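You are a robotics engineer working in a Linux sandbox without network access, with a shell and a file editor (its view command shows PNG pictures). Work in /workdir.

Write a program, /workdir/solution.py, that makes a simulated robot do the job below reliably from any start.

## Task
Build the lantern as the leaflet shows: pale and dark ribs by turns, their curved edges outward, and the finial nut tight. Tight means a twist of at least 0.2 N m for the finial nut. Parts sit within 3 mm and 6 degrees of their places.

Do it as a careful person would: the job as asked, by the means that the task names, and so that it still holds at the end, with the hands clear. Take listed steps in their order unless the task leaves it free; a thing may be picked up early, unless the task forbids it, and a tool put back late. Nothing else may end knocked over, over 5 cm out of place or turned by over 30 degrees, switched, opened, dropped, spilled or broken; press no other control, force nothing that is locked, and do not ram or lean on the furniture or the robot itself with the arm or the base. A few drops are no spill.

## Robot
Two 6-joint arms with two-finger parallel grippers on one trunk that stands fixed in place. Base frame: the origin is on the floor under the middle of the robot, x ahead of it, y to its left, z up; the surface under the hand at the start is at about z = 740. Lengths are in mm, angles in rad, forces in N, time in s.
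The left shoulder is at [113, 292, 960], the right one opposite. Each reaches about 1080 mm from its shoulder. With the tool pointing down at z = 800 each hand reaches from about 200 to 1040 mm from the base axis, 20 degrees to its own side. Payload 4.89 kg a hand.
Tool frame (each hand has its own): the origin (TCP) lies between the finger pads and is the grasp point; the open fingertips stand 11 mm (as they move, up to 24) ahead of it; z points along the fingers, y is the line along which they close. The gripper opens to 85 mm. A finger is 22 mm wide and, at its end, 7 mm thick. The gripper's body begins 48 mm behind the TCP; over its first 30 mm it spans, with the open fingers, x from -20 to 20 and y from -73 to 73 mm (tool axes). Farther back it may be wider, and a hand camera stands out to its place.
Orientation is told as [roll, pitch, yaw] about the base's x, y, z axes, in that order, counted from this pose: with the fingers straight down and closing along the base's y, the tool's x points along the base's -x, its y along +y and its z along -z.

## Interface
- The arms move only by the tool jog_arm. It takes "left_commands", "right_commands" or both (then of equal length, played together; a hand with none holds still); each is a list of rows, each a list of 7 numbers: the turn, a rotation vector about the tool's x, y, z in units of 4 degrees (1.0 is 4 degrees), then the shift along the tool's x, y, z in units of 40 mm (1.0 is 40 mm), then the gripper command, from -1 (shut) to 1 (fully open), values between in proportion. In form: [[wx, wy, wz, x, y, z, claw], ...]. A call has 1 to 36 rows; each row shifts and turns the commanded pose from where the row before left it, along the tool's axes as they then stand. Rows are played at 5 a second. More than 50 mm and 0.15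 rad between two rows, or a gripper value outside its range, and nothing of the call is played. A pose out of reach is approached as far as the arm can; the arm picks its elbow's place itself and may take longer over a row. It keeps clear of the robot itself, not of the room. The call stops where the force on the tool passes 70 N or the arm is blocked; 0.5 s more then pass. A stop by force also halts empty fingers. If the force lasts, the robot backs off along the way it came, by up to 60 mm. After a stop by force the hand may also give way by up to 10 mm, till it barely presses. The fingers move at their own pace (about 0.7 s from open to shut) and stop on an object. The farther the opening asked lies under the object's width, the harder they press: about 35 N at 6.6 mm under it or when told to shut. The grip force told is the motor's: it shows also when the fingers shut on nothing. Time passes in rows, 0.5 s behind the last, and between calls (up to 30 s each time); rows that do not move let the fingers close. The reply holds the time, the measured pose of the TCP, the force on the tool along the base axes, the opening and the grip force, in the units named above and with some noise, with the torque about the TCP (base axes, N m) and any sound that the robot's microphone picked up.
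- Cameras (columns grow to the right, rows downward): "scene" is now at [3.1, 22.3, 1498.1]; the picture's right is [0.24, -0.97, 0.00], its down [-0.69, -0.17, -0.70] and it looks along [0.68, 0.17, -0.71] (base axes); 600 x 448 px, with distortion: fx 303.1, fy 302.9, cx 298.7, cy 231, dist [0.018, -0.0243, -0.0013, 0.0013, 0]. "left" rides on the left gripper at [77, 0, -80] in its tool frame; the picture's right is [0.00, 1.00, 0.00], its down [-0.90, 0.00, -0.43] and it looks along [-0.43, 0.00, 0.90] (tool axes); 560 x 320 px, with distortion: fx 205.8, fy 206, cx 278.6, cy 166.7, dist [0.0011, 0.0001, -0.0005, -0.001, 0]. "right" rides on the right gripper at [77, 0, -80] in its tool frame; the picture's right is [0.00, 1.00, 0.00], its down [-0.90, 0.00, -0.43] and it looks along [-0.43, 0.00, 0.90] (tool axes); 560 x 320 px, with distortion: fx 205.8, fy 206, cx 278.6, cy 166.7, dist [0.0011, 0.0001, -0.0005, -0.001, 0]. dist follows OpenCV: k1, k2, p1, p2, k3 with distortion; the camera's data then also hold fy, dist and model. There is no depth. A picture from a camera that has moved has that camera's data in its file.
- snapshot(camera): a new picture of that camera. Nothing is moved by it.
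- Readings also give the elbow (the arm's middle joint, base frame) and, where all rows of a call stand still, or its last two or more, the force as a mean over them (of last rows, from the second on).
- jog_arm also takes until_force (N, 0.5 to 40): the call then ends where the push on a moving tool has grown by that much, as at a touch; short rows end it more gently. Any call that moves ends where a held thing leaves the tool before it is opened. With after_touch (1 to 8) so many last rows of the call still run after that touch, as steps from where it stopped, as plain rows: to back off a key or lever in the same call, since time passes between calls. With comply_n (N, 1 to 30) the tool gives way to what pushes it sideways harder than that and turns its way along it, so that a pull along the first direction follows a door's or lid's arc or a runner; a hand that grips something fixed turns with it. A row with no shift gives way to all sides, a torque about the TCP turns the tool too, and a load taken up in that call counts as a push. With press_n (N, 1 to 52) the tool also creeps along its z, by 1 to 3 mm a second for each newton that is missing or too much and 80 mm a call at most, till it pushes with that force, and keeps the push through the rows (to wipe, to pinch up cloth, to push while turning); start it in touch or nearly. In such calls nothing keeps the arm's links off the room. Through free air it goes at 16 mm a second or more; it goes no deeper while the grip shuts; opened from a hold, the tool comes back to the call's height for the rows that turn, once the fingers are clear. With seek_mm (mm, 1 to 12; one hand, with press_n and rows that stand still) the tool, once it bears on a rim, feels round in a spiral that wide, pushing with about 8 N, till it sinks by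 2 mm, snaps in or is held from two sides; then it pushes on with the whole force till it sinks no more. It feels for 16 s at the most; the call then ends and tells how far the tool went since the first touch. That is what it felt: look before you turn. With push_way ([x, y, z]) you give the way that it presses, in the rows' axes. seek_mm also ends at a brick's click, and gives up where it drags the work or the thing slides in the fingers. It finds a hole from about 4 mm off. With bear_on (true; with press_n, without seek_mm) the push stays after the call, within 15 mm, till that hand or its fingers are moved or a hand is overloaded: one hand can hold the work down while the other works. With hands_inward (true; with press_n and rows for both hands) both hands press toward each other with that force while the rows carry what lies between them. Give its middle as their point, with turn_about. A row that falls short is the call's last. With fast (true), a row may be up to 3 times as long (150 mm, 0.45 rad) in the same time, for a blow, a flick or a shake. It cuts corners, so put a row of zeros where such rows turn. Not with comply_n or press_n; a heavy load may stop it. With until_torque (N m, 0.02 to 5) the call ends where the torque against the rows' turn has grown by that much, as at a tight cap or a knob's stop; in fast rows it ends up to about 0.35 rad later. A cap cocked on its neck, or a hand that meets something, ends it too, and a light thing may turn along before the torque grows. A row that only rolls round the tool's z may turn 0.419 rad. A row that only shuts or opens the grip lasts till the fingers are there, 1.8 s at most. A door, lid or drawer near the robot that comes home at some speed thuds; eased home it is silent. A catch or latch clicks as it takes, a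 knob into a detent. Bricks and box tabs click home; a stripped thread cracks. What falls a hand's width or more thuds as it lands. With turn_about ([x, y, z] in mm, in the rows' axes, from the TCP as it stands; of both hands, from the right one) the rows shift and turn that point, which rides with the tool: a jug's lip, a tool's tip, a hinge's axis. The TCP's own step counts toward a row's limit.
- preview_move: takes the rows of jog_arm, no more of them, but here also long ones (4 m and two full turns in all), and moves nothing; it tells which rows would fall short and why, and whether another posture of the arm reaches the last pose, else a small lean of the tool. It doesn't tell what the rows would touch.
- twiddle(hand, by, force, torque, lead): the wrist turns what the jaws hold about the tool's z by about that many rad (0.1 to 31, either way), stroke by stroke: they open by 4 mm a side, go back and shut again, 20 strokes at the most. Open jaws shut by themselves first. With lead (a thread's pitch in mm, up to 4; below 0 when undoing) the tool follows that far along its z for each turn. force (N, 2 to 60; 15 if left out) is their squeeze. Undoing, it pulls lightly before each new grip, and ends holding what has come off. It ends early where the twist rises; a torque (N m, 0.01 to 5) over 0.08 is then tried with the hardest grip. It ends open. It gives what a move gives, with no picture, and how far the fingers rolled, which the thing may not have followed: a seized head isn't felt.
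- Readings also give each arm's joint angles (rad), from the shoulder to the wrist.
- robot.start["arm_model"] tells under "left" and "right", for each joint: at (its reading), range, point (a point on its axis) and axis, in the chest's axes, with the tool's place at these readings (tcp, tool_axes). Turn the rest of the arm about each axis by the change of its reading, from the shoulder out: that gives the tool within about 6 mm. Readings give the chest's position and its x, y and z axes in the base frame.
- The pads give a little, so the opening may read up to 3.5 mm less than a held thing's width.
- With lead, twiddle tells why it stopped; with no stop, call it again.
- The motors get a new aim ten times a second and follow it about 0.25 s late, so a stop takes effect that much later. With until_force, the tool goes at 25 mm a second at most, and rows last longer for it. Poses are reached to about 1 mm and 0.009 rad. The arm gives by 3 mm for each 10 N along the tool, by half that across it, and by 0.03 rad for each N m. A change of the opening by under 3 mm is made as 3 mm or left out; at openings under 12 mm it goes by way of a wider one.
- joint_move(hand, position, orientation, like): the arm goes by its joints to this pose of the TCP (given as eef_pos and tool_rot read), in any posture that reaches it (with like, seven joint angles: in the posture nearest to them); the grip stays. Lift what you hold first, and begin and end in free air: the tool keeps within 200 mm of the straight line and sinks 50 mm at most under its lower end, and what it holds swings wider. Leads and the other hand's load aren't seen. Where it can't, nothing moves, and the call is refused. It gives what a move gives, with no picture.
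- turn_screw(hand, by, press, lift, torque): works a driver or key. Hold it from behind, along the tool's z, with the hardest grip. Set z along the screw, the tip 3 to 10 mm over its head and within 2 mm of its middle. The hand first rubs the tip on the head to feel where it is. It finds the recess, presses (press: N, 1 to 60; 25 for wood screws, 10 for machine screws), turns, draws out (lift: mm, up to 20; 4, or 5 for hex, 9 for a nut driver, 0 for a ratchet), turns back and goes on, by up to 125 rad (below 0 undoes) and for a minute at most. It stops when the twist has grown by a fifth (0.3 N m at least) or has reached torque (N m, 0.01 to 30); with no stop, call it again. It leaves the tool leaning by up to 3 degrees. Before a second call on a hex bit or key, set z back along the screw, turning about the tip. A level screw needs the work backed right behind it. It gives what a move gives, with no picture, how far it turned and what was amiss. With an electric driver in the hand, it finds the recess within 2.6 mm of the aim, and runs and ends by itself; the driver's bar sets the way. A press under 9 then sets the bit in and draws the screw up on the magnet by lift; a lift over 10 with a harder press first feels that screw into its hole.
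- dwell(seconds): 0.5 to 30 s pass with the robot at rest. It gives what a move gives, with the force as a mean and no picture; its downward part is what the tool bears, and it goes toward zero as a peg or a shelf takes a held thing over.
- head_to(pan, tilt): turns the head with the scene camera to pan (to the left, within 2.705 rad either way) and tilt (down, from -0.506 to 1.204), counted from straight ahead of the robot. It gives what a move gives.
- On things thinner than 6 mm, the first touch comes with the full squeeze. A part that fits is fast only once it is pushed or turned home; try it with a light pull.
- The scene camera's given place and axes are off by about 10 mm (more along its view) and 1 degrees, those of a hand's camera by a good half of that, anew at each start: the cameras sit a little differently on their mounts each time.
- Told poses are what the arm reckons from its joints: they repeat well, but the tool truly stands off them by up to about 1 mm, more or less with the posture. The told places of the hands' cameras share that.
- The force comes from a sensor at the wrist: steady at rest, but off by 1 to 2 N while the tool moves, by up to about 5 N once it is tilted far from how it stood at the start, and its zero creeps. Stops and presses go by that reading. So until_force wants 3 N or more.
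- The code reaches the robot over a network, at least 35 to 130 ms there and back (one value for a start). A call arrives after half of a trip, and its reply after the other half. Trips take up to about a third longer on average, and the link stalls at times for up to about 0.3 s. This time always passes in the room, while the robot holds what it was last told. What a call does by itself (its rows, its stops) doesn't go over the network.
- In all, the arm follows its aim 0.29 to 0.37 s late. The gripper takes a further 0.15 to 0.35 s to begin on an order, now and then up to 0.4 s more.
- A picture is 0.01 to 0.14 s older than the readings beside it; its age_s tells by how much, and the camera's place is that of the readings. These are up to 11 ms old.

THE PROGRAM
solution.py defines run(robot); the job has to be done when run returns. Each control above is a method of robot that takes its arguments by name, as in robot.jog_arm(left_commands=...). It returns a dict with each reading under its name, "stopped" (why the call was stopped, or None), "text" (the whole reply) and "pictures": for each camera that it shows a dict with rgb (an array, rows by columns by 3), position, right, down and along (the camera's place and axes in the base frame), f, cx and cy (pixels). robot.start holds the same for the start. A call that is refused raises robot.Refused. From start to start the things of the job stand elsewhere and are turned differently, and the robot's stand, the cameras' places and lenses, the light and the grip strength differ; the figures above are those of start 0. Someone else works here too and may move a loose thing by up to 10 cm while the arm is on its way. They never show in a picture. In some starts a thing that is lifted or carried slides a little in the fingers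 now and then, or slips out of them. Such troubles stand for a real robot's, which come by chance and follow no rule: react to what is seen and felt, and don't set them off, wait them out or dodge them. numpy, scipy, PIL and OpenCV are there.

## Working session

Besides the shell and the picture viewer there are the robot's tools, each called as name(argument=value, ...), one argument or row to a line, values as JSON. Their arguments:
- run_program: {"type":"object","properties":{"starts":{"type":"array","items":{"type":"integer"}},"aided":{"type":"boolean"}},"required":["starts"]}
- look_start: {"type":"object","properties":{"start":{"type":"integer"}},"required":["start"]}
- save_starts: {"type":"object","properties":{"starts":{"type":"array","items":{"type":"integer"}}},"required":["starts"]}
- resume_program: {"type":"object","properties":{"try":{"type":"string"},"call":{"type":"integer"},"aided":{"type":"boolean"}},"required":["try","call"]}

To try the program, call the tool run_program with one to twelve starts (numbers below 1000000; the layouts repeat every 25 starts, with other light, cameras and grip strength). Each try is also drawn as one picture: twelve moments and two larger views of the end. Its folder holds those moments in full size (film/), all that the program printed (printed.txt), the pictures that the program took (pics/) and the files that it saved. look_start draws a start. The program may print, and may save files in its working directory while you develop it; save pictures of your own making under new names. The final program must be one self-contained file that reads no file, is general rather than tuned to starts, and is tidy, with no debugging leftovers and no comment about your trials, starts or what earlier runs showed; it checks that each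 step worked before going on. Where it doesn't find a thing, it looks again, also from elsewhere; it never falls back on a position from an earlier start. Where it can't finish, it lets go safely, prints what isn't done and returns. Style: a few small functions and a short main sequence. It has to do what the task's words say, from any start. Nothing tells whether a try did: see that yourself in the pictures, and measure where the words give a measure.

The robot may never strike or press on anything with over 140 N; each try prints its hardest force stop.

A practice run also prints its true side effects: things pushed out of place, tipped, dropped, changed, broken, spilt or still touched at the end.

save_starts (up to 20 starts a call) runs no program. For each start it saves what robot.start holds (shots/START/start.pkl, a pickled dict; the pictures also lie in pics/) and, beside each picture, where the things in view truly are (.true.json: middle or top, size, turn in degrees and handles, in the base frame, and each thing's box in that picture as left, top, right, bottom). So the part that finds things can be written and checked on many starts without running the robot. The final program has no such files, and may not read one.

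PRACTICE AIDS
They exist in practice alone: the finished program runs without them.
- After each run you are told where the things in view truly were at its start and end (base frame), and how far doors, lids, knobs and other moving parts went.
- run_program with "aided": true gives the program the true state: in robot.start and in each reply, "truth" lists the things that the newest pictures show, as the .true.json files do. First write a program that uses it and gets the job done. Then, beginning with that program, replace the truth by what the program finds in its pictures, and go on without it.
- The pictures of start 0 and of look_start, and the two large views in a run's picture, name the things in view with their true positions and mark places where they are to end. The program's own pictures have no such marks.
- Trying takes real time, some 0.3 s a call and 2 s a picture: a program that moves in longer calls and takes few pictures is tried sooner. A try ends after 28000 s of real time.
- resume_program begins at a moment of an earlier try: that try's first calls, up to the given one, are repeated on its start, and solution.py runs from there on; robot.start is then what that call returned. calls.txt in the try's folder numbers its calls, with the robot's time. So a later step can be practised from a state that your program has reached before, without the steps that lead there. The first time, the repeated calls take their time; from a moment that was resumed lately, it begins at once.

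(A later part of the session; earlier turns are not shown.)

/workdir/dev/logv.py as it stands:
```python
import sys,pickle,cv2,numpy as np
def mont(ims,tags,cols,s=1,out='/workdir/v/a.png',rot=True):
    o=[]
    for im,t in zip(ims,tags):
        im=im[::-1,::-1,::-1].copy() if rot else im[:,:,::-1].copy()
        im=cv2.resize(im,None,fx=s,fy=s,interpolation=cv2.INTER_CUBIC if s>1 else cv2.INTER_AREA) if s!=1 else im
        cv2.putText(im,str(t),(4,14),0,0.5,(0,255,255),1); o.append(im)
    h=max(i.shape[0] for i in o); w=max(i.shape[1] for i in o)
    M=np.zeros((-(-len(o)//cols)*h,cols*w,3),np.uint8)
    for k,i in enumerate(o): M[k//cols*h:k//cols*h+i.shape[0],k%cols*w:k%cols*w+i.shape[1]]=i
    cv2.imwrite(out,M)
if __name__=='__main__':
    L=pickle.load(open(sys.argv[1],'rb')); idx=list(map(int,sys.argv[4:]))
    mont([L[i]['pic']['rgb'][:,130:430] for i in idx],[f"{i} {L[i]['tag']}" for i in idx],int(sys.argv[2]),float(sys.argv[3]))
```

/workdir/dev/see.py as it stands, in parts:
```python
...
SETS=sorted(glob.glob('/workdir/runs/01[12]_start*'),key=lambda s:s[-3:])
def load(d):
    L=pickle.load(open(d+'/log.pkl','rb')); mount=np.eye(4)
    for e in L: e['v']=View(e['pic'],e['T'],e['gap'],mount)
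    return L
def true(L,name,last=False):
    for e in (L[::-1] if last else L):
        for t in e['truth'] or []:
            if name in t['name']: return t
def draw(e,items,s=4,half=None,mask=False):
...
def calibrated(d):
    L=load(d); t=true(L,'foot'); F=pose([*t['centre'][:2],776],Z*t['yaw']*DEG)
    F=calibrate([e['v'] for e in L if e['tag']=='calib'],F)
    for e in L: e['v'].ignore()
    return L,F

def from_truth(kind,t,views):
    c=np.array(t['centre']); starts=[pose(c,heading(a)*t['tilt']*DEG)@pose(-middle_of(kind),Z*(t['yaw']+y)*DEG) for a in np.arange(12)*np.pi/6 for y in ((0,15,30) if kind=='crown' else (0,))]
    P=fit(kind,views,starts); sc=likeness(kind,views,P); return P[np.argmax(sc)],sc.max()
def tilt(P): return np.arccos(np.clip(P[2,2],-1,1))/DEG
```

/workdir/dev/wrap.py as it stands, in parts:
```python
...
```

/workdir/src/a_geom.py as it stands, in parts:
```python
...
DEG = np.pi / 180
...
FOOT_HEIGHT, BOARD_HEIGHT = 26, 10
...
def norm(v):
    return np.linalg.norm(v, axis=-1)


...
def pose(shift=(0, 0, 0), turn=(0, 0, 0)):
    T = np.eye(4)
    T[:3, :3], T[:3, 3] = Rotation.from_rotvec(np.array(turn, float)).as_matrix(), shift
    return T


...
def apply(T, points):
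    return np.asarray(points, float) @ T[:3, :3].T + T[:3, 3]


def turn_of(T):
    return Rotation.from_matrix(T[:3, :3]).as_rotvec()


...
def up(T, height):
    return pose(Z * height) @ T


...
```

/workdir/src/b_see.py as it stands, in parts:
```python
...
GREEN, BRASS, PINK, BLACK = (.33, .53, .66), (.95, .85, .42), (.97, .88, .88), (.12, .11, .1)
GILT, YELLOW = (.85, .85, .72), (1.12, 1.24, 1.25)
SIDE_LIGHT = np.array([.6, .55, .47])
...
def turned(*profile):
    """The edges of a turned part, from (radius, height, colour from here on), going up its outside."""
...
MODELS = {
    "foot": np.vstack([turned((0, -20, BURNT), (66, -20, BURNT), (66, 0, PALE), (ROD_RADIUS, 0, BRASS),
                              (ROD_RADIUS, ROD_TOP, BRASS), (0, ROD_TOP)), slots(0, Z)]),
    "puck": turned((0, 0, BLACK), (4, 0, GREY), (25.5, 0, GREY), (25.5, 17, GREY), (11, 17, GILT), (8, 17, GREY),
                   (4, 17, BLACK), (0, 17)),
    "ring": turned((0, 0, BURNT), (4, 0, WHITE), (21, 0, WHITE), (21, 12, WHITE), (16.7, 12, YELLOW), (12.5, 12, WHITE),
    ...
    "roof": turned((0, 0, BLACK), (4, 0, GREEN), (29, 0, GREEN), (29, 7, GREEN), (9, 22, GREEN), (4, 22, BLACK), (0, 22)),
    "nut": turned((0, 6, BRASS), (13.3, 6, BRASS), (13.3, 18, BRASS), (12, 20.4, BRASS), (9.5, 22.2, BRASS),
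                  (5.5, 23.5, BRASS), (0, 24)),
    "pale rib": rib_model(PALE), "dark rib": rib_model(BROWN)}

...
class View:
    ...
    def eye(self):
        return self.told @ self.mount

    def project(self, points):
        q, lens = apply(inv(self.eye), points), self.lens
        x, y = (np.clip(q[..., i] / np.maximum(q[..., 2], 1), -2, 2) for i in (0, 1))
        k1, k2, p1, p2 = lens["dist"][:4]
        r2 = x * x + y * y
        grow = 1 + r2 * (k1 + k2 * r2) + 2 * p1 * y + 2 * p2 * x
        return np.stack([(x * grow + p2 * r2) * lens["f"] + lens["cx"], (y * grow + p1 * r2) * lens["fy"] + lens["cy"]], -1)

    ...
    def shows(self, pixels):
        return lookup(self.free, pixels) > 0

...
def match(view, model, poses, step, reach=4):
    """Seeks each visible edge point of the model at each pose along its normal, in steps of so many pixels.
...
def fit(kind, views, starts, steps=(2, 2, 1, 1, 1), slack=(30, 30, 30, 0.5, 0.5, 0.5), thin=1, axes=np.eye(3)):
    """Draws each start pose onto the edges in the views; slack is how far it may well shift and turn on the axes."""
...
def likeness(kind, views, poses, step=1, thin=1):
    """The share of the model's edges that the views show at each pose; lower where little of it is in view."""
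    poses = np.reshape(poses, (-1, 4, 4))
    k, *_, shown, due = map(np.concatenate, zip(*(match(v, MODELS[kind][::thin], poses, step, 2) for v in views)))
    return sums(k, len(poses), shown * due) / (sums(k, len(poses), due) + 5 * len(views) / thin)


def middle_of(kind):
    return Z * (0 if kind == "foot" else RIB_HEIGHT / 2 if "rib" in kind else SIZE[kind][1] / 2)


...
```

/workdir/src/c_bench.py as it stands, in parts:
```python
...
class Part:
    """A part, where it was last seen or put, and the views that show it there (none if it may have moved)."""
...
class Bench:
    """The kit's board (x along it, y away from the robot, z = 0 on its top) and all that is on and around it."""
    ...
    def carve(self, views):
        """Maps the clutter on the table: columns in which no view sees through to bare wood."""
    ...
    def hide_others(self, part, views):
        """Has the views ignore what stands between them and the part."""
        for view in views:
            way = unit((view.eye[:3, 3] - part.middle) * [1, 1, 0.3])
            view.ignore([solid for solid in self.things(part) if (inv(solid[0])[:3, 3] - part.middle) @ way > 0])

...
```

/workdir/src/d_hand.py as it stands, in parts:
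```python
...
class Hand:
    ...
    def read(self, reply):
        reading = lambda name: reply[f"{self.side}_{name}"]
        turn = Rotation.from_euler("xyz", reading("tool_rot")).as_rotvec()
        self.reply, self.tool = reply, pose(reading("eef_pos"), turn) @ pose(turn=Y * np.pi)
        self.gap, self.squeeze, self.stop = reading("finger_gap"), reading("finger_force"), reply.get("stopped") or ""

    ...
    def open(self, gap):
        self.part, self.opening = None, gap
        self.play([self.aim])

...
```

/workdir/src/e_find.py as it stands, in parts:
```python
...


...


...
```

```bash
            raise Trouble("the fingers didn't shut on it")
        self.part = part
        self.grip = Grip(grip.pose @ pose(error[:3, 3] * [1, 0, 1], turn_of(error) * Y), self.gap, 0)

    def let_go(self):
        """Opens the fingers and draws the hand back along them."""
        self.open(max(self.opening, release_gap(self.grip)) if self.grip else self.opening)
        self.feel(back(self.aim, APPROACH), 15, 15)

    def look(self):
        self.call("snapshot", camera=self.side)
        return View(self.reply["pictures"][self.side], self.tool, self.gap, self.mount)


def travel(hand, bench, T):
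    """Takes the left hand to T, clear of everything even if its load slides down a little."""
    load = []
    if hand.part:
        balls = moved(inv(hand.grip.pose), part_balls(hand.part.kind))
        load = [balls, moved(pose(-SLIDE * T[2, :3]), balls)]
    hand.go(*clear_path(bench, hand.aim, T, hand.gap, hand.part, load))
E
cat > src/e_find.py <<'E'


# ---------------------------------------------------------------- finding the kit and its parts

TABLE_HEIGHT = 740
LOOKOUTS = ((600, 280), (700, 480), (720, 60), (450, 280))
SURVEY = ((-150, -30, 180), (-200, 40, 90), (0, 130, 90), (200, 40, 90), (150, -30, 0))  # Board x, y and way of looking.
ALL_TIPS = (0, 30, 60, 90, 120, 150, 180)
LIKELY = 0.5


def find_foot(hand):
    """Finds the lantern's foot and calibrates the hand's camera on it."""
    spots = block(np.arange(350, 1101, 20), np.arange(-300, 801, 20), [TABLE_HEIGHT + 16])[:, :3]
    for x, y in LOOKOUTS:
        hand.mount[:] = np.eye(4)
        hand.go(hand_pose([x, y, TABLE_HEIGHT + 360], 0))
        views = [hand.look()]
        poses, scores = search("foot", views, spots, [0], 600)
        if scores[0] < LIKELY:
            continue
        for yaw, slant in ((-135, 15), (-45, 40), (-45, 15), (45, 15), (135, 15)):
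            T = viewpoint(poses[0][:3, 3], yaw * DEG, slant * DEG, 310)
            if reachable(T):
                hand.go(T)
                views.append(hand.look())
        poses, _ = search("foot", views, spots[norm(spots - poses[0][:3, 3]) < 50], [0], 50)
        foot = calibrate(views, levelled("foot", poses[0]))
        if likeness("foot", views, foot)[0] > 0.65:
            return foot, views
    raise Trouble("the lantern's foot is not to be seen")


def rack_places(board):
    return np.array([board @ pose([u, n, 1], Z * np.pi * (u < 0)) for u in RACKS for n in RACK_SLOTS])


def find_kit(hand):
    """Finds the foot, the board by the ribs in its racks, and the loose parts."""
    foot, views = find_foot(hand)
    boards = [foot @ pose(-Z * FOOT_HEIGHT, Z * k * np.pi / 4) for k in range(8)]
    ribs_in = lambda board, views: fit("dark rib", views, rack_places(board), slack=(4, 4, 0.1, 0.01, 0.01, 0.01))
    bench = Bench(max((board for board in boards if board[:2, 1] @ foot[:2, 3] > 0),
                      key=lambda board: likeness("dark rib", views, ribs_in(board, views)).sum()))
    views = survey_views(hand, bench, 1)
    ribs = ribs_in(bench.board, views)
    paleness = likeness("pale rib", views, ribs) - likeness("dark rib", views, ribs)
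    bench.parts = [Part("dark rib" if rank < 4 else "pale rib", ribs[i], views) for rank, i in enumerate(np.argsort(paleness))]
    bench.parts += [Part(kind, up(foot, -500)) for kind in ("crown", "puck", "roof", "ring", "nut", "shade")]
    take_stock(bench, views, 1)
    bench.carve(views)
    return bench


def survey_views(hand, bench, spread):
    views = []
    for u, n, way in SURVEY:
        target, yaw = apply(bench.board, [u * spread, n * spread, 0]), turn_of(bench.board)[2] + way * DEG
        options = (viewpoint(target, yaw, slant * DEG, 400) for slant in range(15, 50, 5))
        T = next(filter(reachable, options), None)
        if T is not None:
            travel(hand, bench, T)
            views.append(hand.look())
    return views


def take_stock(bench, views, spread):
    """Checks that the views show each loose part where it should be, and searches them for the others."""
    for part in bench.parts:
        if not part.mounted and recognise(bench, part, views, [part.pose]) < LIKELY:
            seek_out(bench, part, views, bench.spots(spread))


def recognise(bench, part, views, guesses):
    """Takes the best fit near these guesses for the part's pose, if it is likely. Gives its likeness."""
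    last, fits = part.pose, []
    for part.pose in guesses:
        bench.hide_others(part, views)
        fits.append(refine(part.kind, views, part.pose))
    T, score = max(fits, key=lambda entry: entry[1])
    part.pose = T if score > LIKELY else last
    return score


def seek_out(bench, part, views, spots):
    """Searches the views for the part, first as it usually rests, then lying any way. Gives its likeness."""
    others, found = bench.things(part)[1:], [(0, part.pose)]
    for view in views:
        view.ignore(others + [drum(bench.foot, 66, -FOOT_HEIGHT, 0)] * (part.kind == "crown"))
    for tips in ((90,) if "rib" in part.kind else (0, 90) if part.kind == "shade" else (0,), ALL_TIPS):
        for T, score in zip(*search(part.kind, views, spots, tips, 400 * len(tips) ** 0.7 * (1 + ("rib" in part.kind)))):
            if clearance(moved(T, part_balls(part.kind)), others + bench.surfaces()) > -6:
                found.append((score, T))
        score, T = max(found, key=lambda entry: entry[0])
        if score > LIKELY + 0.1:
            break
    part.pose, part.views = T, []
    return score


def close_views(hand, bench, part, taken):
    views = []
    for _ in range(2):
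        travel(hand, bench, close_viewpoint(bench, part, hand.aim, taken + views))
        views.append(hand.look())
    return views


def find(hand, bench, part):
    """Looks at the part from close by. If it has gone, looks round there, and then all over the table."""
    taken = []
    for attempt in range(6):
        views, last = close_views(hand, bench, part, taken), part.middle
        taken = views
        seats = [T for T in bench.seats(part) if norm((T - part.pose)[:2, 3]) < 20]
        if recognise(bench, part, views, [part.pose] + seats[:1]) < LIKELY:
            spots = bench.spots(1.5)
            if seek_out(bench, part, views, spots[norm((spots - last)[:, :2]) < 200]) < LIKELY:
                take_stock(bench, survey_views(hand, bench, 1 + attempt / 5), 1.5)
        elif norm(part.middle - last) < 40:
            part.views = views
            return
    raise Trouble("it is not to be seen")


def follow_foot(bench, views):
    """The foot has play in its clips: corrects its pose from views that show it."""
    for view in views:
        view.ignore(bench.things()[1:])
    foot = fit("foot", views, bench.foot, (2, 1, 1), (0.3, 0.3, 1e-3, 1e-5, 1e-5, 0.02))[0]
    if likeness("foot", views, foot)[0] > LIKELY:
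        bench.foot = foot


def look_in_hand(hand):
    """Corrects the grip from a picture: the part can shift and turn only along the pads."""
    part = hand.part
    views, starts = [hand.look()], [up(part.pose, -slide) for slide in (0, 5, 10, 15)]
    poses = fit(part.kind, views, starts, (3, 2, 2, 1, 1), (5, 1e-3, 5, 1e-4, 0.05, 0.05 * (part.kind == "crown") + 1e-4),
                axes=hand.grip.pose[:3, :3])
    scores = likeness(part.kind, views, poses)
    if scores.max() > LIKELY:
        part.pose = poses[np.argmax(scores)]
        hand.grip = hand.grip._replace(pose=inv(part.pose) @ hand.tool)
E
cat > src/f_job.py <<'E'


# ---------------------------------------------------------------- handling the parts

PARKED = hand_pose([400, 400, TABLE_HEIGHT + 360], 0)


def take(left, right, bench, part, grip, opening):
    """Makes sure that the part is still where it was seen, grips it and lifts it clear."""
    left.opening = min(left.opening, opening)
    travel(left, bench, back(part.pose @ grip.pose, APPROACH))
    left.open(opening)
    view, seen, views = left.look(), part.pose, part.views
    recognise(bench, part, views + [view], [seen])
    if likeness(part.kind, [view], part.pose)[0] < 0.7 * LIKELY or not same_place(part.kind, seen, part.pose, 4):
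        raise Trouble("it isn't where it was seen")
    rise, on_rod = rise_for(bench, part.kind, part.pose), bench.depth(part.kind, part.pose) > 0
    if not left.feel(part.pose @ grip.pose, 8, 8):
        raise Trouble("the fingers met something on their way to it")
    left.shut_on(part, grip)
    if right.part:
        park(right, bench)
    if part.kind == "nut" and on_rod:
        unscrew(left)
    if not left.feel(up(left.aim, rise), 20, 15):
        left.let_go()
        raise Trouble("it is caught")


def lower(hand, bench, target):
    """Lowers the held part to the target, feeling round and turning it a little where it catches."""
    part = hand.part
    depth, height = bench.depth(part.kind, target), lambda: part.middle[2] - apply(target, middle_of(part.kind))[2]
    for turn in (0, 1.5, -1.5, 3, -3):
        T = pose(target[:3, 3] + Z * (min(height(), depth) + 3), Z * turn * DEG) @ pose(-target[:3, 3]) @ target @ hand.grip.pose
        if hand.feel(T, 6):
            hand.settle(T, inv(hand.grip.pose)[:3, 3])
        for _ in range(3):
            hand.feel(up(hand.aim, -height() - 4), 6)
            if height() > 2 and "rib" not in part.kind:
                look_in_hand(hand)
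            if height() < 2 or not depth:
                return
            before = height()
            hand.seek()
            if height() < 2 or "rib" in part.kind and min(before, height() + 5) < RIB_TAB - 4:
                return
            if height() > before - 2:
                break
        if "rib" in part.kind:
            return
    raise Trouble("it doesn't go down to its place")


def put(hand, bench, target):
    part = hand.part
    depth = bench.depth(part.kind, target)
    travel(hand, bench, up(target, depth + HOVER) @ hand.grip.pose)
    if "rib" not in part.kind:
        look_in_hand(hand)
    if part.kind == "nut" and depth:
        lower(hand, bench, up(target, THREAD_DEPTH))
        tighten(hand, target)
    else:
        lower(hand, bench, target)
    hand.let_go()


def tighten(hand, seat):
    nut, hand.part, hand.opening = hand.part, None, release_gap(hand.grip)
    for _ in range(5):
        hand.call("twiddle", hand=hand.side, by=31, force=15, torque=NUT_TWIST, lead=THREAD_PITCH)
        if "rose to the torque" in hand.stop:
            nut.pose, nut.tight = seat, True
            return
    raise Trouble("it doesn't draw tight")


def unscrew(hand):
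    nut, hand.part, nut.tight = hand.part, None, False
    for _ in range(4):
        hand.call("twiddle", hand=hand.side, by=-31, force=30, lead=-THREAD_PITCH)
        if hand.stop:
            break
    nut.pose = hand.tool @ inv(hand.grip.pose)
    hand.shut_on(nut, hand.grip)


def hand_over(left, right, bench, hold, R):
    """Passes the part to the right hand, which rolls it upright."""
    part, right.opening = left.part, release_gap(hold)
    bench.right_hand = hand_solids(back(R, 2 * APPROACH), right.opening)
    right.go(back(R, 2 * APPROACH))
    travel(left, bench, R @ inv(hold.pose) @ left.grip.pose)
    R = part.pose @ hold.pose
    right.go(back(R, APPROACH))
    if not right.feel(R, 8, 8):
        raise Trouble("the right hand met something on its way to it")
    right.shut_on(part, hold)
    left.let_go()
    left.go(lifted(left.aim, R[2, 3] + 150))
    right.go(max(vise_poses(bench), key=lambda V: (V @ inv(hold.pose))[2, 2]))
    bench.right_hand = hand_solids(right.tool, right.gap)


def park(right, bench):
    right.let_go()
    right.go(back(right.aim, APPROACH), right.mirrored(PARKED))
    bench.right_hand = []


def set_down(hand, bench):
    """Lays what the hand holds on a free spot of the board."""
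    shoulder = apply(hand.mirror, SHOULDER)
    spot = min(bench.free_spots(hand.part)[:10], key=lambda spot: norm(spot - shoulder))
    hand.feel(up(hand.aim, max(0, spot[2] + 280 - hand.aim[2, 3])), 20, 15)
    hand.go(hand.mirrored(lifted(hand_pose(apply(hand.mirror, spot), 0), spot[2] + 280)))
    hand.feel(up(hand.aim, -280), 5)
    hand.let_go()


def advance(left, right, bench, part, grips):
    """Takes the part to its seat, or else to where it can be gripped as its seat needs."""
    plan = plan_seating(bench, part, part.pose, grips) or plan_regrip(bench, part, grips)
    if plan:
        take(left, right, bench, part, *plan[:2])
        return put(left, bench, plan[2])
    plan = None if right.part else plan_handover(bench, part, grips)
    if not plan:
        raise Trouble("there is no way to grip it")
    take(left, right, bench, part, *plan[:2])
    hand_over(left, right, bench, *plan[2:])


def recover(left, right, bench, part):
    """After a mishap, leaves the left hand empty and clear, and the right one parked unless it holds the part."""
    part.views = []
    if bench.right_hand and not right.part:
        park(right, bench)
    if left.part and not right.part:
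        set_down(left, bench)
    else:
        left.let_go()
    if not right.part and not bench.depth(part.kind, part.pose) > 0:
        part.pose = up(part.pose, min(0, bench.board[2, 3] + 15 - part.middle[2]))


def mount(left, right, bench, part):
    """Works on the part until pictures show it in its seat."""
    mishap = None
    for _ in range(12):
        try:
            if mishap:
                mishap = recover(left, right, bench, part)
            if not part.views:
                find(left, bench, part)
                follow_foot(bench, part.views)
            if bench.seated(part):
                part.mounted = True
                return
            advance(left, right, bench, part, grips_of(part.kind))
        except Trouble as trouble:
            mishap = trouble
            print(f"The {part.kind}: {trouble}.")
    raise Trouble(f"the {part.kind} doesn't get to its place")


def run(robot):
    left, right = Hand(robot, "left"), Hand(robot, "right")
    to_do, bench = list(STEPS), None
    try:
        right.go(right.mirrored(PARKED))
        bench = find_kit(left)
        for kind in STEPS:
            loose = [part for part in bench.parts if part.kind == kind and not part.mounted]
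            part = max(loose, key=lambda part: norm(part.middle - SHOULDER))
            mount(left, right, bench, part)
            to_do.pop(0)
        print("The lantern is built and its nut is tight.")
    except Trouble as trouble:
        print(f"Stopped: {trouble}. Not mounted: {', '.join(to_do)}.")
    try:
        for hand in (left, right):
            if hand.part:
                set_down(hand, bench)
        left.go(lifted(left.aim, TABLE_HEIGHT + 360))
    except Trouble as trouble:
        print(f"While clearing the hands: {trouble}.")
E
sed -i 's/np.argsort(-promise, axis=None)\[:tries\]/np.argsort(-promise, axis=None)[:int(tries)]/' src/b_see.py
cat > dev/wrap.py <<'E'


# ================================================================ dev only
import pickle, time, traceback
np.set_printoptions(suppress=True, precision=1, linewidth=200)
CALLS, OUT = [], []
def P(*a): OUT.append(' '.join(map(str, a)))
class Proxy:
    def __init__(s, robot):
        s.robot, s.start, s.Refused = robot, robot.start, robot.Refused
        s.last = robot.start; s.truth = {}
    def __getattr__(s, name):
        def call(**k):
            k = s.meddle(name, k) if hasattr(type(s), 'meddle') else k
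            try: r = getattr(s.robot, name)(**k)
            except s.Refused as e:
                CALLS.append((name, k, str(e))); P('  REFUSED', name, e); raise
            s.last = r; q = dict(r)
            q['pictures'] = {c: {**p, 'rgb': cv2.imencode('.png', p['rgb'])[1]} for c, p in (r.get('pictures') or {}).items()}
            CALLS.append((name, k, q))
            side = 'right' if 'right_commands' in k else 'left'
            notes = [l for l in r['text'].split('\n') if not l.startswith(('t:', 'left_', 'right_', 'chest', 'head', 'left joints allow', 'right joints allow', 'taken'))]
            P('    #%d t=%.0f %s %s' % (len(CALLS), r['t'], name[:4], side[0]), len(k.get(side + '_commands', [])), {a: b for a, b in k.items() if a in ('until_force', 'press_n', 'by')} or '',
              np.array(r[side + '_eef_pos']), 'F', np.array(r[side + '_contact_force']), 'gap', r[side + '_finger_gap'], '|'.join(n[:95] for n in notes))
            return r
        return call
def describe(T): return '%s tilt %.1f x %.0f' % (T[:3, 3], tilt_of(T[:3, 2]) / DEG, np.arctan2(T[1, 0], T[0, 0]) / DEG)
def versus(part):
    truth = next((q.get('truth') for n, k, q in CALLS[::-1] if n == 'snapshot'), None)
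    c = apply(part.pose, middle_of(part.kind) + X * 3.5 * ('rib' in part.kind))
    near = [t for t in truth or [] if part.kind in t['name']]
    if not near: return ''
    t = min(near, key=lambda t: norm(c - t['centre']))
    return 'ERR %s true tilt %s yaw %s' % (c - t['centre'], t['tilt'], t['yaw'])
def traced(name, show):
    f = globals()[name]
    def g(*a, **k):
        t0 = time.process_time()
        if show is None: P(name, *[x.kind for x in a if isinstance(x, Part)]); return f(*a, **k)
        r = f(*a, **k); P('  %s (%.1fs)' % (name, time.process_time() - t0), show(r, *a)); return r
    globals()[name] = g
for n in ('mount', 'find', 'take', 'put', 'lower', 'hand_over', 'park', 'recover', 'set_down', 'tighten', 'unscrew'): traced(n, None)
for n in ('recognise', 'seek_out'): traced(n, lambda r, bench, part, *a: '%s %.2f %s %s' % (part.kind, r, describe(part.pose), versus(part)))
traced('find_foot', lambda r, hand: '%s mount %s %s' % (describe(r[0]), hand.mount[:3, 3], turn_of(hand.mount) / DEG))
traced('follow_foot', lambda r, bench, v: '%s %.2f' % (bench.foot[:3, 3], np.arctan2(bench.foot[1, 0], bench.foot[0, 0]) / DEG))
traced('look_in_hand', lambda r, hand: '%s %s' % (describe(hand.part.pose), versus(hand.part)))
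for n in ('plan_seating', 'plan_regrip', 'plan_handover'):
    traced(n, lambda r, bench, part, *a: r and 'lean %.0f width %.0f open %.0f at %s' % (tilt_of(-r[0].pose[:3, 2]) / DEG, r[0].width, r[1], describe(part.pose @ r[0].pose)))
traced('clear_path', lambda r, *a: ' '.join(str(T[:3, 3].round()) for T in r))
_run, _print = run, print
def print(*a): _print(*a); P('PRINT', *a)
def run(robot):
    proxy = Proxy(robot)
    try: _run(proxy)
    except Exception: print(traceback.format_exc()[-1500:])
    finally:
        pickle.dump((robot.start, CALLS), open('log.pkl', 'wb')); open('out.txt', 'w').write('\n'.join(OUT))
        _print('t', proxy.last['t'], 'calls', len(CALLS))
E
cat > dev/build.sh <<'E'
#!/bin/sh
# dev/build.sh [extra dev files...]  -> solution.py ; no arguments = clean final build
cd /workdir; cat src/[a-z]_*.py "$@" > solution.py; python3 -c "import ast;ast.parse(open('solution.py').read())" && wc -l solution.py
E
chmod +x dev/build.sh; dev/build.sh dev/wrap.py; python3 -m pyflakes solution.py 2>&1 | head
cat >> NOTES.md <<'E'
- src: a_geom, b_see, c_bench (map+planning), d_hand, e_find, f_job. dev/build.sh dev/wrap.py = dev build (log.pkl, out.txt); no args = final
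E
```

```text
1379 solution.py
python3.13: No module named pyflakes
```

```bash
cd /workdir/dev; cat > s6.py <<'E'
from see import *
def bench_of(d):
    L,F=calibrated(d); V=[e['v'] for e in L[1:4]]+[L[5]['v'],L[7]['v']]; views=[e['v'] for e in L[:1]+L[4:9]]
    t0=time.time()
    boards = [F @ pose(-Z * FOOT_HEIGHT, Z * k * np.pi / 4) for k in range(8)]
    ribs_in = lambda board, views: fit("dark rib", views, rack_places(board), slack=(4, 4, 0.1, 0.01, 0.01, 0.01))
    sc=[(round(float(likeness("dark rib", views, ribs_in(b, views)).sum()),1),round(turn_of(b)[2]/DEG)) for b in boards if b[:2,1]@F[:2,3]>0]
    bench=Bench(max((b for b in boards if b[:2,1]@F[:2,3]>0),key=lambda b:likeness("dark rib", views, ribs_in(b, views)).sum()))
    ribs = ribs_in(bench.board, V)
    paleness = likeness("pale rib", V, ribs) - likeness("dark rib", V, ribs)
    bench.parts = [Part("dark rib" if rank < 4 else "pale rib", ribs[i], V) for rank, i in enumerate(np.argsort(paleness))]
    bench.parts += [Part(kind, up(F, -500)) for kind in ("crown", "puck", "roof", "ring", "nut", "shade")]
    take_stock(bench, V, 1); bench.carve(V)
    return L,bench,V,sc,paleness,time.time()-t0
if __name__=='__main__':
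  for d in SETS[int(sys.argv[1])::2]:
    L,bench,V,sc,paleness,dt=bench_of(d)
    print(d[-3:],sc,np.sort(paleness),'%.0fs'%dt)
    T=[t for e in L for t in e['truth'] or []]
    out=[]
    for p in bench.parts:
        c=apply(p.pose,middle_of(p.kind)+X*3.5*('rib' in p.kind)); t=min((t for t in T if p.kind in t['name']),key=lambda t:norm(c-t['centre']))
        bench.hide_others(p,V)
        out.append('%s %.1f(%.2f,%.0f/%d)'%(p.kind[:4],norm(c-t['centre']),likeness(p.kind,V,p.pose)[0],tilt(p.pose),t['tilt']))
    print('   ',' '.join(out))
    pickle.dump(bench_state:=dict(board=bench.board,parts=[(p.kind,p.pose) for p in bench.parts],clutter=bench.to_clutter),open('/tmp/bench_%s.pkl'%d[-3:],'wb'))
E
(python3 s6.py 0 > /tmp/o0 2>&1 & python3 s6.py 1 > /tmp/o1 2>&1; wait); cat /tmp/o0 /tmp/o1
```

```text
100 [(4.8, -135), (0.7, -90), (1.3, -45), (0.8, 0)] [-0.02 -0.01 -0.01 -0.01  0.05  0.07  0.12  0.14] 10s
    dark 5.5(0.63,180/0) dark 0.8(0.60,0/0) dark 1.0(0.64,0/0) dark 6.5(0.64,180/0) pale 0.9(0.62,0/0) pale 198.8(0.38,89/0) pale 1.1(0.57,0/0) pale 1.7(0.68,0/0) crow 1.2(0.78,0/0) puck 1.9(0.84,0/0) roof 1.5(0.86,13/14) ring 0.5(0.85,1/0) nut 1.3(0.80,10/0) shad 255.1(0.39,94/0)
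102 [(4.6, -135), (0.6, -90), (0.9, -45), (0.9, 0)] [-0.04 -0.01 -0.    0.01  0.06  0.1   0.13  0.14] 5s
    dark 1.0(0.62,0/0) dark 1.3(0.65,0/0) dark 5.9(0.61,180/0) dark 0.9(0.59,0/0) pale 5.8(0.55,0/0) pale 7.6(0.51,180/0) pale 1.0(0.65,0/0) pale 1.9(0.52,0/0) crow 0.5(0.80,8/9) puck 1.1(0.85,1/0) roof 1.5(0.84,17/18) ring 1.2(0.74,1/0) nut 1.8(0.74,14/0) shad 408.5(0.42,80/90)
105 [(4.7, -135), (0.6, -90), (1.3, -45), (0.8, 0)] [-0.04 -0.04 -0.03 -0.    0.06  0.06  0.1   0.11] 10s
    dark 7.1(0.61,180/0) dark 3.5(0.66,0/0) dark 4.4(0.60,0/0) dark 2.9(0.58,0/0) pale 3.3(0.63,0/0) pale 61.9(0.58,90/0) pale 3.0(0.55,0/0) pale 3.6(0.61,0/0) crow 0.9(0.74,0/0) puck 1.4(0.83,1/0) roof 1.7(0.80,15/16) ring 1.2(0.79,14/16) nut 2.4(0.79,13/0) shad 218.2(0.48,111/0)
107 [(4.6, -135), (0.7, -90), (0.8, -45), (1.0, 0)] [-0.03 -0.01 -0.01 -0.    0.08  0.1   0.11  0.12] 10s
    dark 2.2(0.61,0/0) dark 1.6(0.64,0/0) dark 3.9(0.61,0/0) dark 1.5(0.59,0/0) pale 6.2(0.55,2/0) pale 198.2(0.41,102/0) pale 1.9(0.62,0/0) pale 2.6(0.54,0/0) crow 1.3(0.78,7/7) puck 1.5(0.83,1/0) roof 2.4(0.77,13/13) ring 1.4(0.67,17/21) nut 1.9(0.79,14/0) shad 1.0(0.71,1/0)
112 [(4.4, -135), (0.7, -90), (0.6, -45), (0.7, 0)] [-0.04 -0.03 -0.01 -0.    0.06  0.06  0.09  0.11] 14s
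    dark 1.0(0.58,0/0) dark 5.2(0.56,180/0) dark 2.1(0.66,0/0) dark 2.7(0.61,0/0) pale 190.0(0.43,30/0) pale 1.4(0.64,0/0) pale 172.7(0.38,156/0) pale 1.8(0.61,0/0) crow 0.3(0.73,0/0) puck 1.9(0.76,1/0) roof 2.0(0.83,1/0) ring 1.0(0.85,1/0) nut 1.9(0.78,13/0) shad 185.7(0.49,112/0)
114 [(4.5, -135), (0.7, -90), (0.8, -45), (0.8, 0)] [-0.04 -0.04 -0.01  0.    0.05  0.08  0.11  0.12] 10s
    dark 5.0(0.62,180/0) dark 1.1(0.64,0/0) dark 4.9(0.59,180/0) dark 1.3(0.59,0/0) pale 2.1(0.63,0/0) pale 294.3(0.40,150/0) pale 3.4(0.51,0/0) pale 0.9(0.62,0/0) crow 1.2(0.74,0/0) puck 1.6(0.69,20/20) roof 0.7(0.85,1/0) ring 0.6(0.87,1/0) nut 2.8(0.77,17/0) shad 319.7(0.42,87/14)
118 [(4.6, -135), (0.6, -90), (0.7, -45), (0.8, 0)] [-0.04 -0.01 -0.01 -0.01  0.09  0.09  0.12  0.16] 11s
    dark 5.3(0.62,180/0) dark 0.2(0.65,0/0) dark 1.6(0.61,0/0) dark 1.2(0.60,0/0) pale 1.6(0.54,0/0) pale 313.3(0.42,175/0) pale 2.1(0.51,0/0) pale 0.5(0.65,0/0) crow 1.1(0.81,8/7) puck 0.5(0.85,0/0) roof 0.9(0.86,9/10) ring 0.6(0.63,17/18) nut 1.7(0.79,13/0) shad 240.7(0.47,67/14)
121 [(4.5, -135), (0.8, -90), (1.1, -45), (0.7, 0)] [-0.05 -0.02 -0.01  0.    0.07  0.08  0.1   0.1 ] 16s
    dark 5.7(0.61,180/0) dark 2.1(0.59,0/0) dark 0.9(0.65,0/0) dark 1.6(0.59,0/0) pale 202.6(0.35,89/0) pale 0.8(0.62,0/0) pale 11.7(0.40,98/0) pale 1.0(0.60,0/0) crow 0.7(0.77,0/0) puck 2.9(0.59,3/0) roof 0.8(0.85,0/0) ring 732.4(0.40,162/29) nut 1.3(0.77,11/0) shad 161.7(0.45,67/0)
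101 [(4.6, -135), (0.6, -90), (1.0, -45), (0.9, 0)] [-0.04 -0.03 -0.02 -0.01  0.04  0.06  0.09  0.12] 11s
    dark 9.3(0.61,180/0) dark 8.4(0.61,180/0) dark 3.1(0.61,0/0) dark 1.9(0.60,0/0) pale 18.6(0.50,0/0) pale 6.5(0.51,180/0) pale 66.5(0.30,90/0) pale 2.5(0.60,0/0) crow 1.6(0.75,0/0) puck 0.8(0.78,1/0) roof 1.0(0.85,1/0) ring 1.6(0.87,1/0) nut 3.6(0.65,28/14) shad 323.0(0.42,95/0)
104 [(4.6, -135), (0.6, -90), (0.8, -45), (0.8, 0)] [-0.03 -0.03 -0.03 -0.02  0.06  0.09  0.09  0.11] 10s
    dark 4.5(0.60,180/0) dark 1.6(0.61,0/0) dark 0.8(0.66,0/0) dark 1.0(0.61,0/0) pale 11.1(0.53,180/0) pale 6.4(0.54,0/0) pale 0.4(0.55,0/0) pale 19.5(0.45,115/0) crow 1.5(0.79,6/6) puck 0.6(0.83,1/0) roof 1.2(0.86,12/12) ring 1.0(0.85,17/19) nut 520.5(0.45,67/0) shad 319.4(0.38,88/0)
106 [(4.4, -135), (0.7, -90), (0.8, -45), (1.0, 0)] [-0.05 -0.02 -0.01 -0.01  0.08  0.08  0.11  0.12] 15s
    dark 0.9(0.59,0/0) dark 2.2(0.64,0/0) dark 1.9(0.60,0/0) dark 1.5(0.56,0/0) pale 264.9(0.41,145/0) pale 3.7(0.54,2/0) pale 0.8(0.64,0/0) pale 16.8(0.47,63/0) crow 0.7(0.77,0/0) puck 1.0(0.59,13/15) roof 1.5(0.84,1/0) ring 0.9(0.64,17/16) nut 2.6(0.68,29/0) shad 443.6(0.43,81/90)
108 [(4.5, -135), (0.7, -90), (1.2, -45), (0.8, 0)] [-0.04 -0.02 -0.01  0.01  0.06  0.08  0.11  0.12] 16s
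    dark 3.4(0.59,0/0) dark 2.8(0.59,0/0) dark 1.4(0.63,0/0) dark 3.0(0.56,0/0) pale 306.3(0.38,31/0) pale 5.5(0.57,0/0) pale 297.7(0.37,147/0) pale 1.4(0.60,0/0) crow 0.6(0.78,8/8) puck 0.5(0.82,1/0) roof 1.4(0.81,0/0) ring 7.4(0.55,7/20) nut 2.5(0.79,14/0) shad 436.8(0.40,105/0)
113 [(4.5, -135), (0.8, -90), (0.8, -45), (0.8, 0)] [-0.03 -0.03 -0.01  0.01  0.07  0.09  0.11  0.14] 10s
    dark 5.7(0.62,180/0) dark 1.7(0.65,0/0) dark 2.0(0.60,0/0) dark 3.6(0.56,0/0) pale 10.0(0.50,180/0) pale 4.5(0.57,0/0) pale 14.3(0.46,66/0) pale 1.0(0.60,0/0) crow 1.3(0.77,6/6) puck 3.0(0.77,15/15) roof 1.3(0.84,1/0) ring 2.6(0.60,12/19) nut 436.0(0.47,158/0) shad 394.5(0.41,79/0)
117 [(4.6, -135), (0.7, -90), (0.9, -45), (0.9, 0)] [-0.05 -0.04 -0.04 -0.01  0.07  0.1   0.1   0.12] 10s
    dark 1.3(0.65,0/0) dark 1.9(0.60,0/0) dark 3.2(0.58,0/0) dark 1.0(0.59,0/0) pale 0.7(0.60,0/0) pale 1.2(0.63,0/0) pale 216.6(0.35,55/0) pale 0.6(0.52,0/0) crow 0.6(0.73,0/0) puck 1.4(0.82,1/0) roof 1.0(0.82,12/12) ring 0.3(0.74,26/29) nut 2.1(0.78,13/0) shad 386.6(0.46,103/0)
120 [(4.5, -135), (0.8, -90), (0.7, -45), (0.8, 0)] [-0.05 -0.02 -0.01 -0.    0.06  0.08  0.08  0.09] 12s
    dark 1.1(0.60,0/0) dark 1.1(0.59,0/0) dark 1.6(0.64,0/0) dark 1.9(0.60,0/0) pale 9.3(0.50,180/0) pale 6.4(0.54,0/0) pale 30.6(0.44,96/0) pale 1.4(0.60,0/0) crow 1.5(0.77,6/7) puck 2.4(0.69,1/0) roof 1.8(0.59,16/15) ring 0.3(0.72,17/21) nut 483.9(0.46,126/0) shad 592.6(0.37,97/0)
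123 [(4.5, -135), (0.7, -90), (0.7, -45), (0.8, 0)] [-0.04 -0.01 -0.01 -0.01  0.07  0.09  0.12  0.13] 5s
    dark 6.9(0.63,180/0) dark 0.4(0.63,0/0) dark 1.6(0.57,0/0) dark 3.3(0.61,0/0) pale 10.8(0.50,180/0) pale 5.1(0.54,2/0) pale 1.5(0.54,0/0) pale 2.9(0.60,0/0) crow 1.9(0.77,7/7) puck 1.5(0.82,1/0) roof 1.7(0.81,1/0) ring 1.3(0.74,1/0) nut 1.1(0.79,13/0) shad 289.0(0.42,102/0)
```

```bash
cd /workdir/dev; cat > s7.py <<'E'
from see import *
d='/workdir/runs/011_start100'
L,F=calibrated(d); B=F@pose(-Z*26); R=rack_places(B)
print([e['tag'] for e in L])
ims=[]
for i,j in((1,5),(3,1),(8,5),(6,2)):
    e=L[i]; c=(e['v'].project(apply(R[j],[0,0,62]))); 
    ims.append(cv2.resize(cv2.getRectSubPix(e['pic']['rgb'],(110,110),tuple(map(float,c))),None,fx=4,fy=4,interpolation=cv2.INTER_CUBIC))
for i,j in((1,5),(3,1),(8,5),(6,2)):
    ims.append(draw(L[i],[('pale rib',R[j])],4,220))
mont(ims,['']*8,4,0.8)
E
python3 s7.py
```

```text
['lookout', 'survey', 'survey', 'survey', 'calib', 'calib', 'calib', 'calib', 'calib', 'calib', 'nut', 'ring', 'crown', 'roof', 'shade', 'puck']
```

View /workdir/v/a.png

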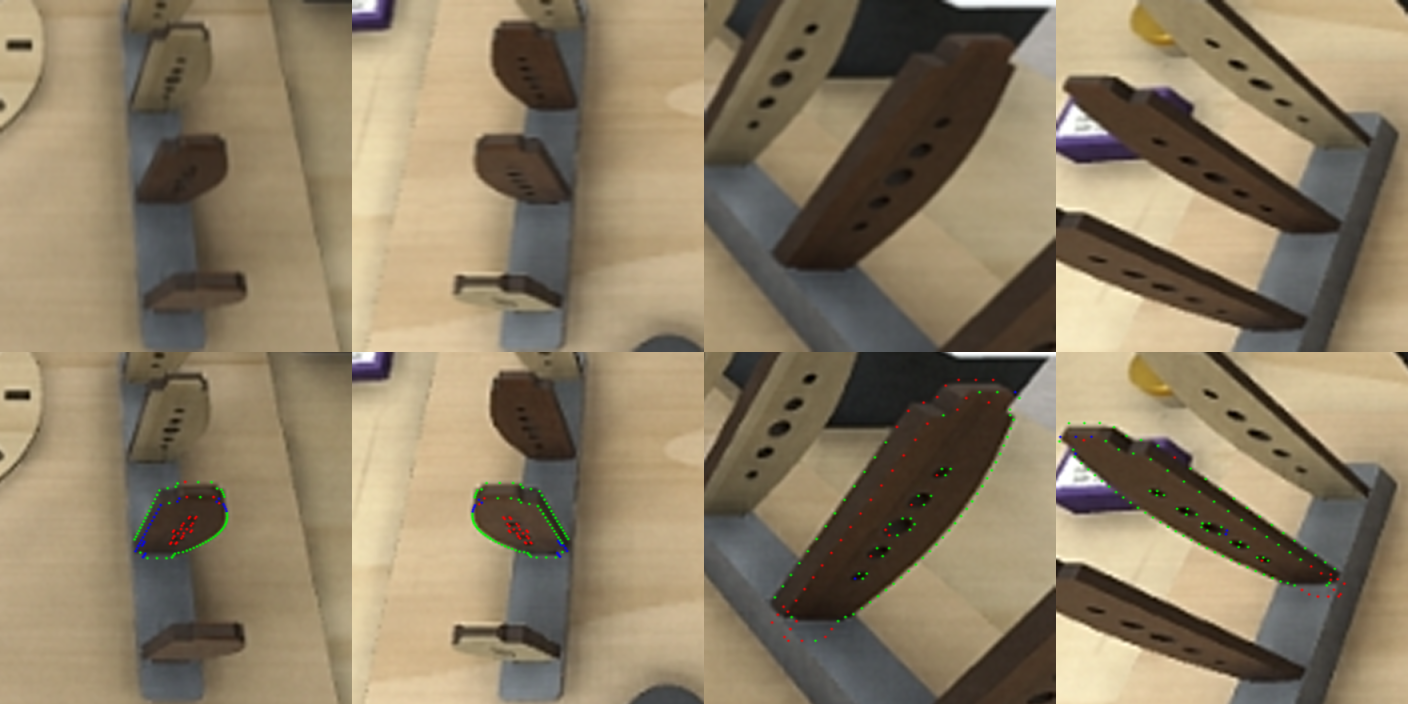

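```bash
cd /workdir/dev; cat > s7.py <<'E'
from see import *
ims=[];ims2=[]
for d in ('011_start100','012_start105','012_start117'):
    L,F=calibrated('/workdir/runs/'+d); t=true(L,'nut'); P=pose([*t['centre'][:2],t['foot_top_z'][0]+F[2,3]-776])
    P=fit('nut',[e['v'] for e in L[1:]],P,slack=(3,3,1e-3,1e-5,1e-5,1e-5))[0]
    order=sorted(range(1,len(L)),key=lambda i:norm(L[i]['v'].eye[:3,3]-P[:3,3])+1000*(not L[i]['v'].shows(L[i]['v'].project(P[:3,3][None]))[0]))
    for i in (order[0],order[2]):
        e=L[i]; c=(e['v'].project(apply(P,[0,0,12]))); 
        ims.append(cv2.resize(cv2.getRectSubPix(e['pic']['rgb'],(40,40),tuple(map(float,c-.5))),None,fx=7,fy=7,interpolation=cv2.INTER_CUBIC))
        ims2.append(draw(e,[('nut',P)],7,140))
LL=pickle.load(open('/workdir/runs/010_start15/log.pkl','rb'))
ims3=[]
for e in LL:
    if e['tag'] in('nut pre','nut at','nut hover','nut','end'):
        ims3.append(cv2.resize(e['pic']['rgb'][90:230,210:350],None,fx=2,fy=2,interpolation=cv2.INTER_CUBIC))
mont(ims+ims2+ims3[:6],['']*18,6,0.85)
E
python3 s7.py
```

```text
(no output)
```

View /workdir/v/a.png

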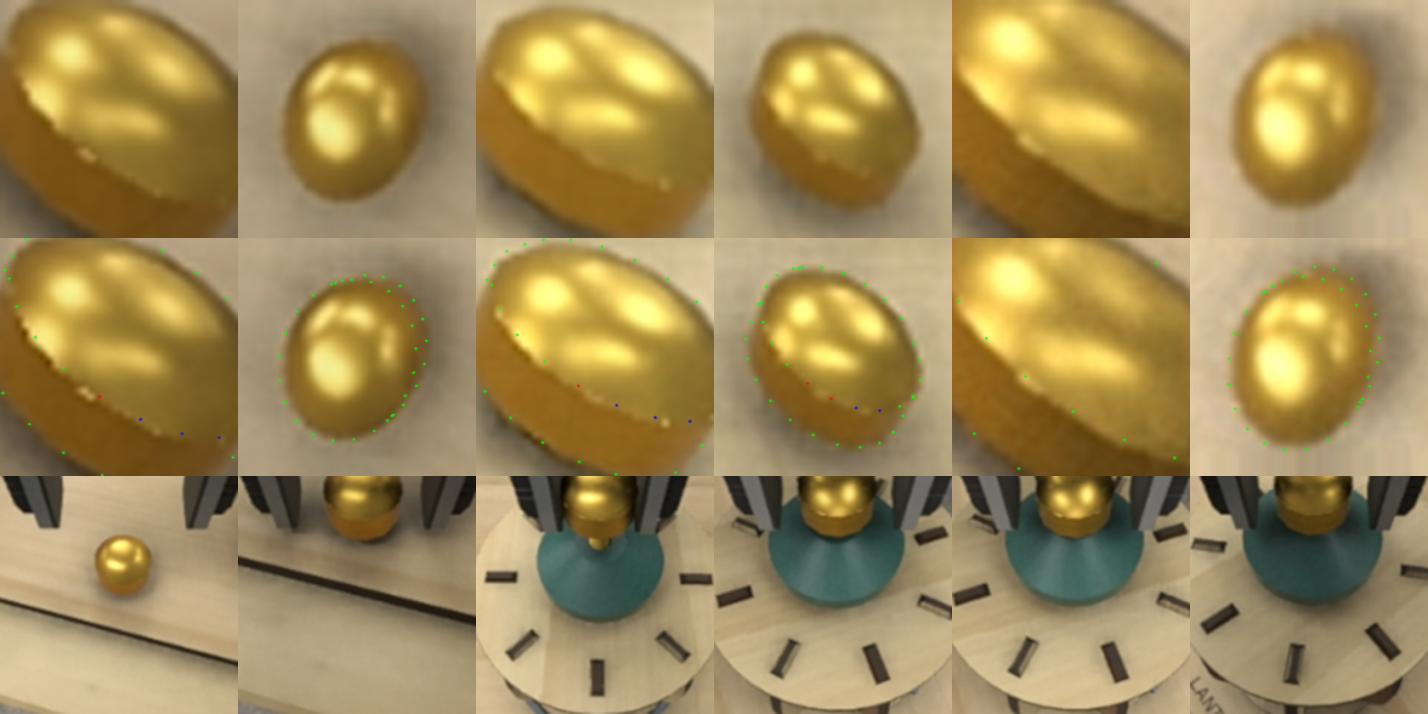

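```bash
cd /workdir/dev; cat > s7.py <<'E'
from see import *
from scipy.optimize import minimize
D=[]
for d in SETS:
    L,F=calibrated(d); t=true(L,'nut')
    V=[e['v'] for e in L[1:]]
    c=np.array(t['centre'])+Z*(F[2,3]-776)
    V=[v for v in V if v.shows(v.project(c[None]))[0]]; V.sort(key=lambda v:norm(v.eye[:3,3]-c)); V=V[:4]
    D.append((t,pose(c-12*Z),V))
def model(p,O=(1.25,1.05,.4),G=BRASS):
    r,z0,z1,top,k=p
    dome=[(r*np.cos(a)**k,z1+(top-z1)*np.sin(a),G) for a in (0.5,0.9,1.25)]
    return turned((0,z0,O),(r,z0,O),(r,z1,G),*dome,(0,top))
def ev(M,verbose=False):
    MODELS['nut']=M; s=[];ti=[];er=[]
    for t,P,V in D:
        if t['tilt']>0 and not verbose: continue
        Q=fit('nut',V,P,(1,1),slack=(3,3,1e-3,1e-5,1e-5,1e-5))[0]
        k,p,n,off,w,sh,due=map(np.concatenate,zip(*(match(v,M,Q[None],1,2) for v in V)))
        s.append((np.minimum(off**2,4)*due).sum()/due.sum())
        if verbose: R=fit('nut',V,P)[0]; print('%.0f/%d dz %.1f %.2f %.2f'%(tilt(R),t['tilt'],apply(R,12*Z)[2]-P[2,3]-12,*likeness('nut',V,[R,Q])),end=' | ')
    if verbose: print()
    return np.mean(s)
ev(MODELS['nut'],True)
p=np.array([13.3,6,18,24,1.]); ev(model(p),True)
r=minimize(lambda p:ev(model(p)),p,method='Nelder-Mead',options=dict(maxfev=150,initial_simplex=np.vstack([p,p+np.diag([.5,1.5,1.5,1.5,.3])])))
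print(r.x,r.fun); ev(model(r.x),True)
E
python3 s7.py
```

```text
4/0 dz -1.2 0.78 0.74 | 14/14 dz -2.4 0.71 0.67 | 8/0 dz -1.9 0.78 0.77 | 14/0 dz -3.0 0.73 0.71 | 4/0 dz -1.7 0.76 0.73 | 4/0 dz -0.5 0.72 0.72 | 14/0 dz -1.5 0.75 0.73 | 4/0 dz -1.4 0.77 0.73 | 3/0 dz -1.9 0.76 0.68 | 8/0 dz -1.4 0.75 0.73 | 3/0 dz -1.2 0.72 0.69 | 2/0 dz -1.0 0.75 0.72 | 4/0 dz -1.8 0.75 0.71 | 7/0 dz -1.8 0.73 0.67 | 2/0 dz -1.6 0.77 0.75 | 8/0 dz -2.3 0.76 0.70 | 
2/0 dz -1.3 0.70 0.67 | 13/14 dz -2.3 0.64 0.59 | 8/0 dz -1.4 0.70 0.68 | 4/0 dz -2.5 0.67 0.64 | 3/0 dz -1.5 0.70 0.67 | 3/0 dz -0.1 0.67 0.67 | 3/0 dz -1.2 0.71 0.68 | 5/0 dz -1.6 0.67 0.65 | 2/0 dz -2.0 0.66 0.60 | 6/0 dz -1.2 0.70 0.67 | 4/0 dz -1.5 0.64 0.59 | 2/0 dz -1.1 0.66 0.63 | 10/0 dz -1.9 0.68 0.63 | 4/0 dz -1.8 0.68 0.62 | 3/0 dz -1.4 0.68 0.66 | 2/0 dz -2.1 0.71 0.63 | 
[12.89  5.36 16.47 25.16  1.36] 0.5044859773004149
3/0 dz 0.0 0.77 0.77 | 13/14 dz -0.6 0.73 0.70 | 9/0 dz 0.7 0.78 0.78 | 9/0 dz -0.6 0.77 0.76 | 4/0 dz -0.4 0.76 0.76 | 9/0 dz 0.7 0.76 0.73 | 7/0 dz -0.1 0.78 0.77 | 14/0 dz 0.3 0.75 0.76 | 4/0 dz -0.6 0.76 0.76 | 7/0 dz -0.2 0.77 0.77 | 5/0 dz -0.4 0.72 0.72 | 5/0 dz 0.3 0.74 0.73 | 15/0 dz -0.0 0.74 0.75 | 7/0 dz -0.7 0.76 0.75 | 3/0 dz 0.3 0.78 0.78 | 6/0 dz -1.0 0.77 0.75 | 
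```

```bash
cd /workdir/dev; python3 - <<'E'
f='/workdir/src/b_see.py'; s=open(f).read()
a=s.index('    "nut": turned('); b=s.index('    "pale rib": rib_model')
s=s[:a]+'''    "nut": turned((0, 5.5, ORANGE), (13, 5.5, ORANGE), (13, 16.5, BRASS), (10.8, 20.6, BRASS), (6.8, 23.3, BRASS),
                  (2.7, 24.7, BRASS), (0, 25)),
'''+s[b:]
s=s.replace('GILT, YELLOW = (.85, .85, .72), (1.12, 1.24, 1.25)','GILT, YELLOW, ORANGE = (.85, .85, .72), (1.12, 1.24, 1.25), (1.25, 1.05, .4)')
open(f,'w').write(s)
E
cat > s7.py <<'E'
from see import *
ims=[];ims2=[]
for d in ('011_start100','011_start102','012_start114','012_start121'):
    L,F=calibrated('/workdir/runs/'+d); t=dict(true(L,'shade')); t['centre']=np.add(t['centre'],Z*(F[2,3]-776))
    P,sc=from_truth('shade',t,[e['v'] for e in L[1:]]); print(d,sc,[round(likeness('shade',[e['v']],P)[0],2) for e in L])
    c=apply(P,49*Z)
    ok=[i for i in (1,2,3,5,7) if L[i]['v'].shows(L[i]['v'].project(c[None]))[0]]
    for i in (ok[0],ok[-1],[e['tag'] for e in L].index('shade')):
        e=L[i]; c2=(e['v'].project(c)); s=2 if e['tag']=='shade' else 3
        ims.append(cv2.resize(cv2.getRectSubPix(e['pic']['rgb'],(240//s,240//s),tuple(map(float,c2-.5))),None,fx=s,fy=s,interpolation=cv2.INTER_CUBIC))
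        ims2.append(draw(e,[('shade',P)],s,120))
mont(ims[:6]+ims2[:6]+ims[6:]+ims2[6:],['']*24,6,1)
E
python3 s7.py
```

```text
011_start100 0.5656962359424063 [np.float64(0.46), np.float64(0.51), np.float64(0.67), np.float64(0.54), np.float64(0.0), np.float64(0.64), np.float64(0.61), np.float64(0.18), np.float64(0.47), np.float64(0.44), np.float64(0.57), np.float64(0.4), np.float64(0.51), np.float64(0.66), np.float64(0.7), np.float64(0.0)]
011_start102 0.4574984117559382 [np.float64(0.51), np.float64(0.48), np.float64(0.43), np.float64(0.59), np.float64(0.0), np.float64(0.0), np.float64(0.25), np.float64(0.0), np.float64(0.54), np.float64(0.49), np.float64(0.32), np.float64(0.0), np.float64(0.5), np.float64(0.42), np.float64(0.45), np.float64(0.49)]
012_start114 0.47528461633162106 [np.float64(0.46), np.float64(0.46), np.float64(0.59), np.float64(0.44), np.float64(0.0), np.float64(0.1), np.float64(0.43), np.float64(0.0), np.float64(0.38), np.float64(0.35), np.float64(0.19), np.float64(0.5), np.float64(0.11), np.float64(0.67), np.float64(0.69), np.float64(0.05)]
012_start121 0.5472989948948304 [np.float64(0.48), np.float64(0.56), np.float64(0.59), np.float64(0.55), np.float64(0.0), np.float64(0.06), np.float64(0.55), np.float64(0.0), np.float64(0.42), np.float64(0.34), np.float64(0.29), np.float64(0.0), np.float64(0.0), np.float64(0.72), np.float64(0.77), np.float64(0.44)]
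```

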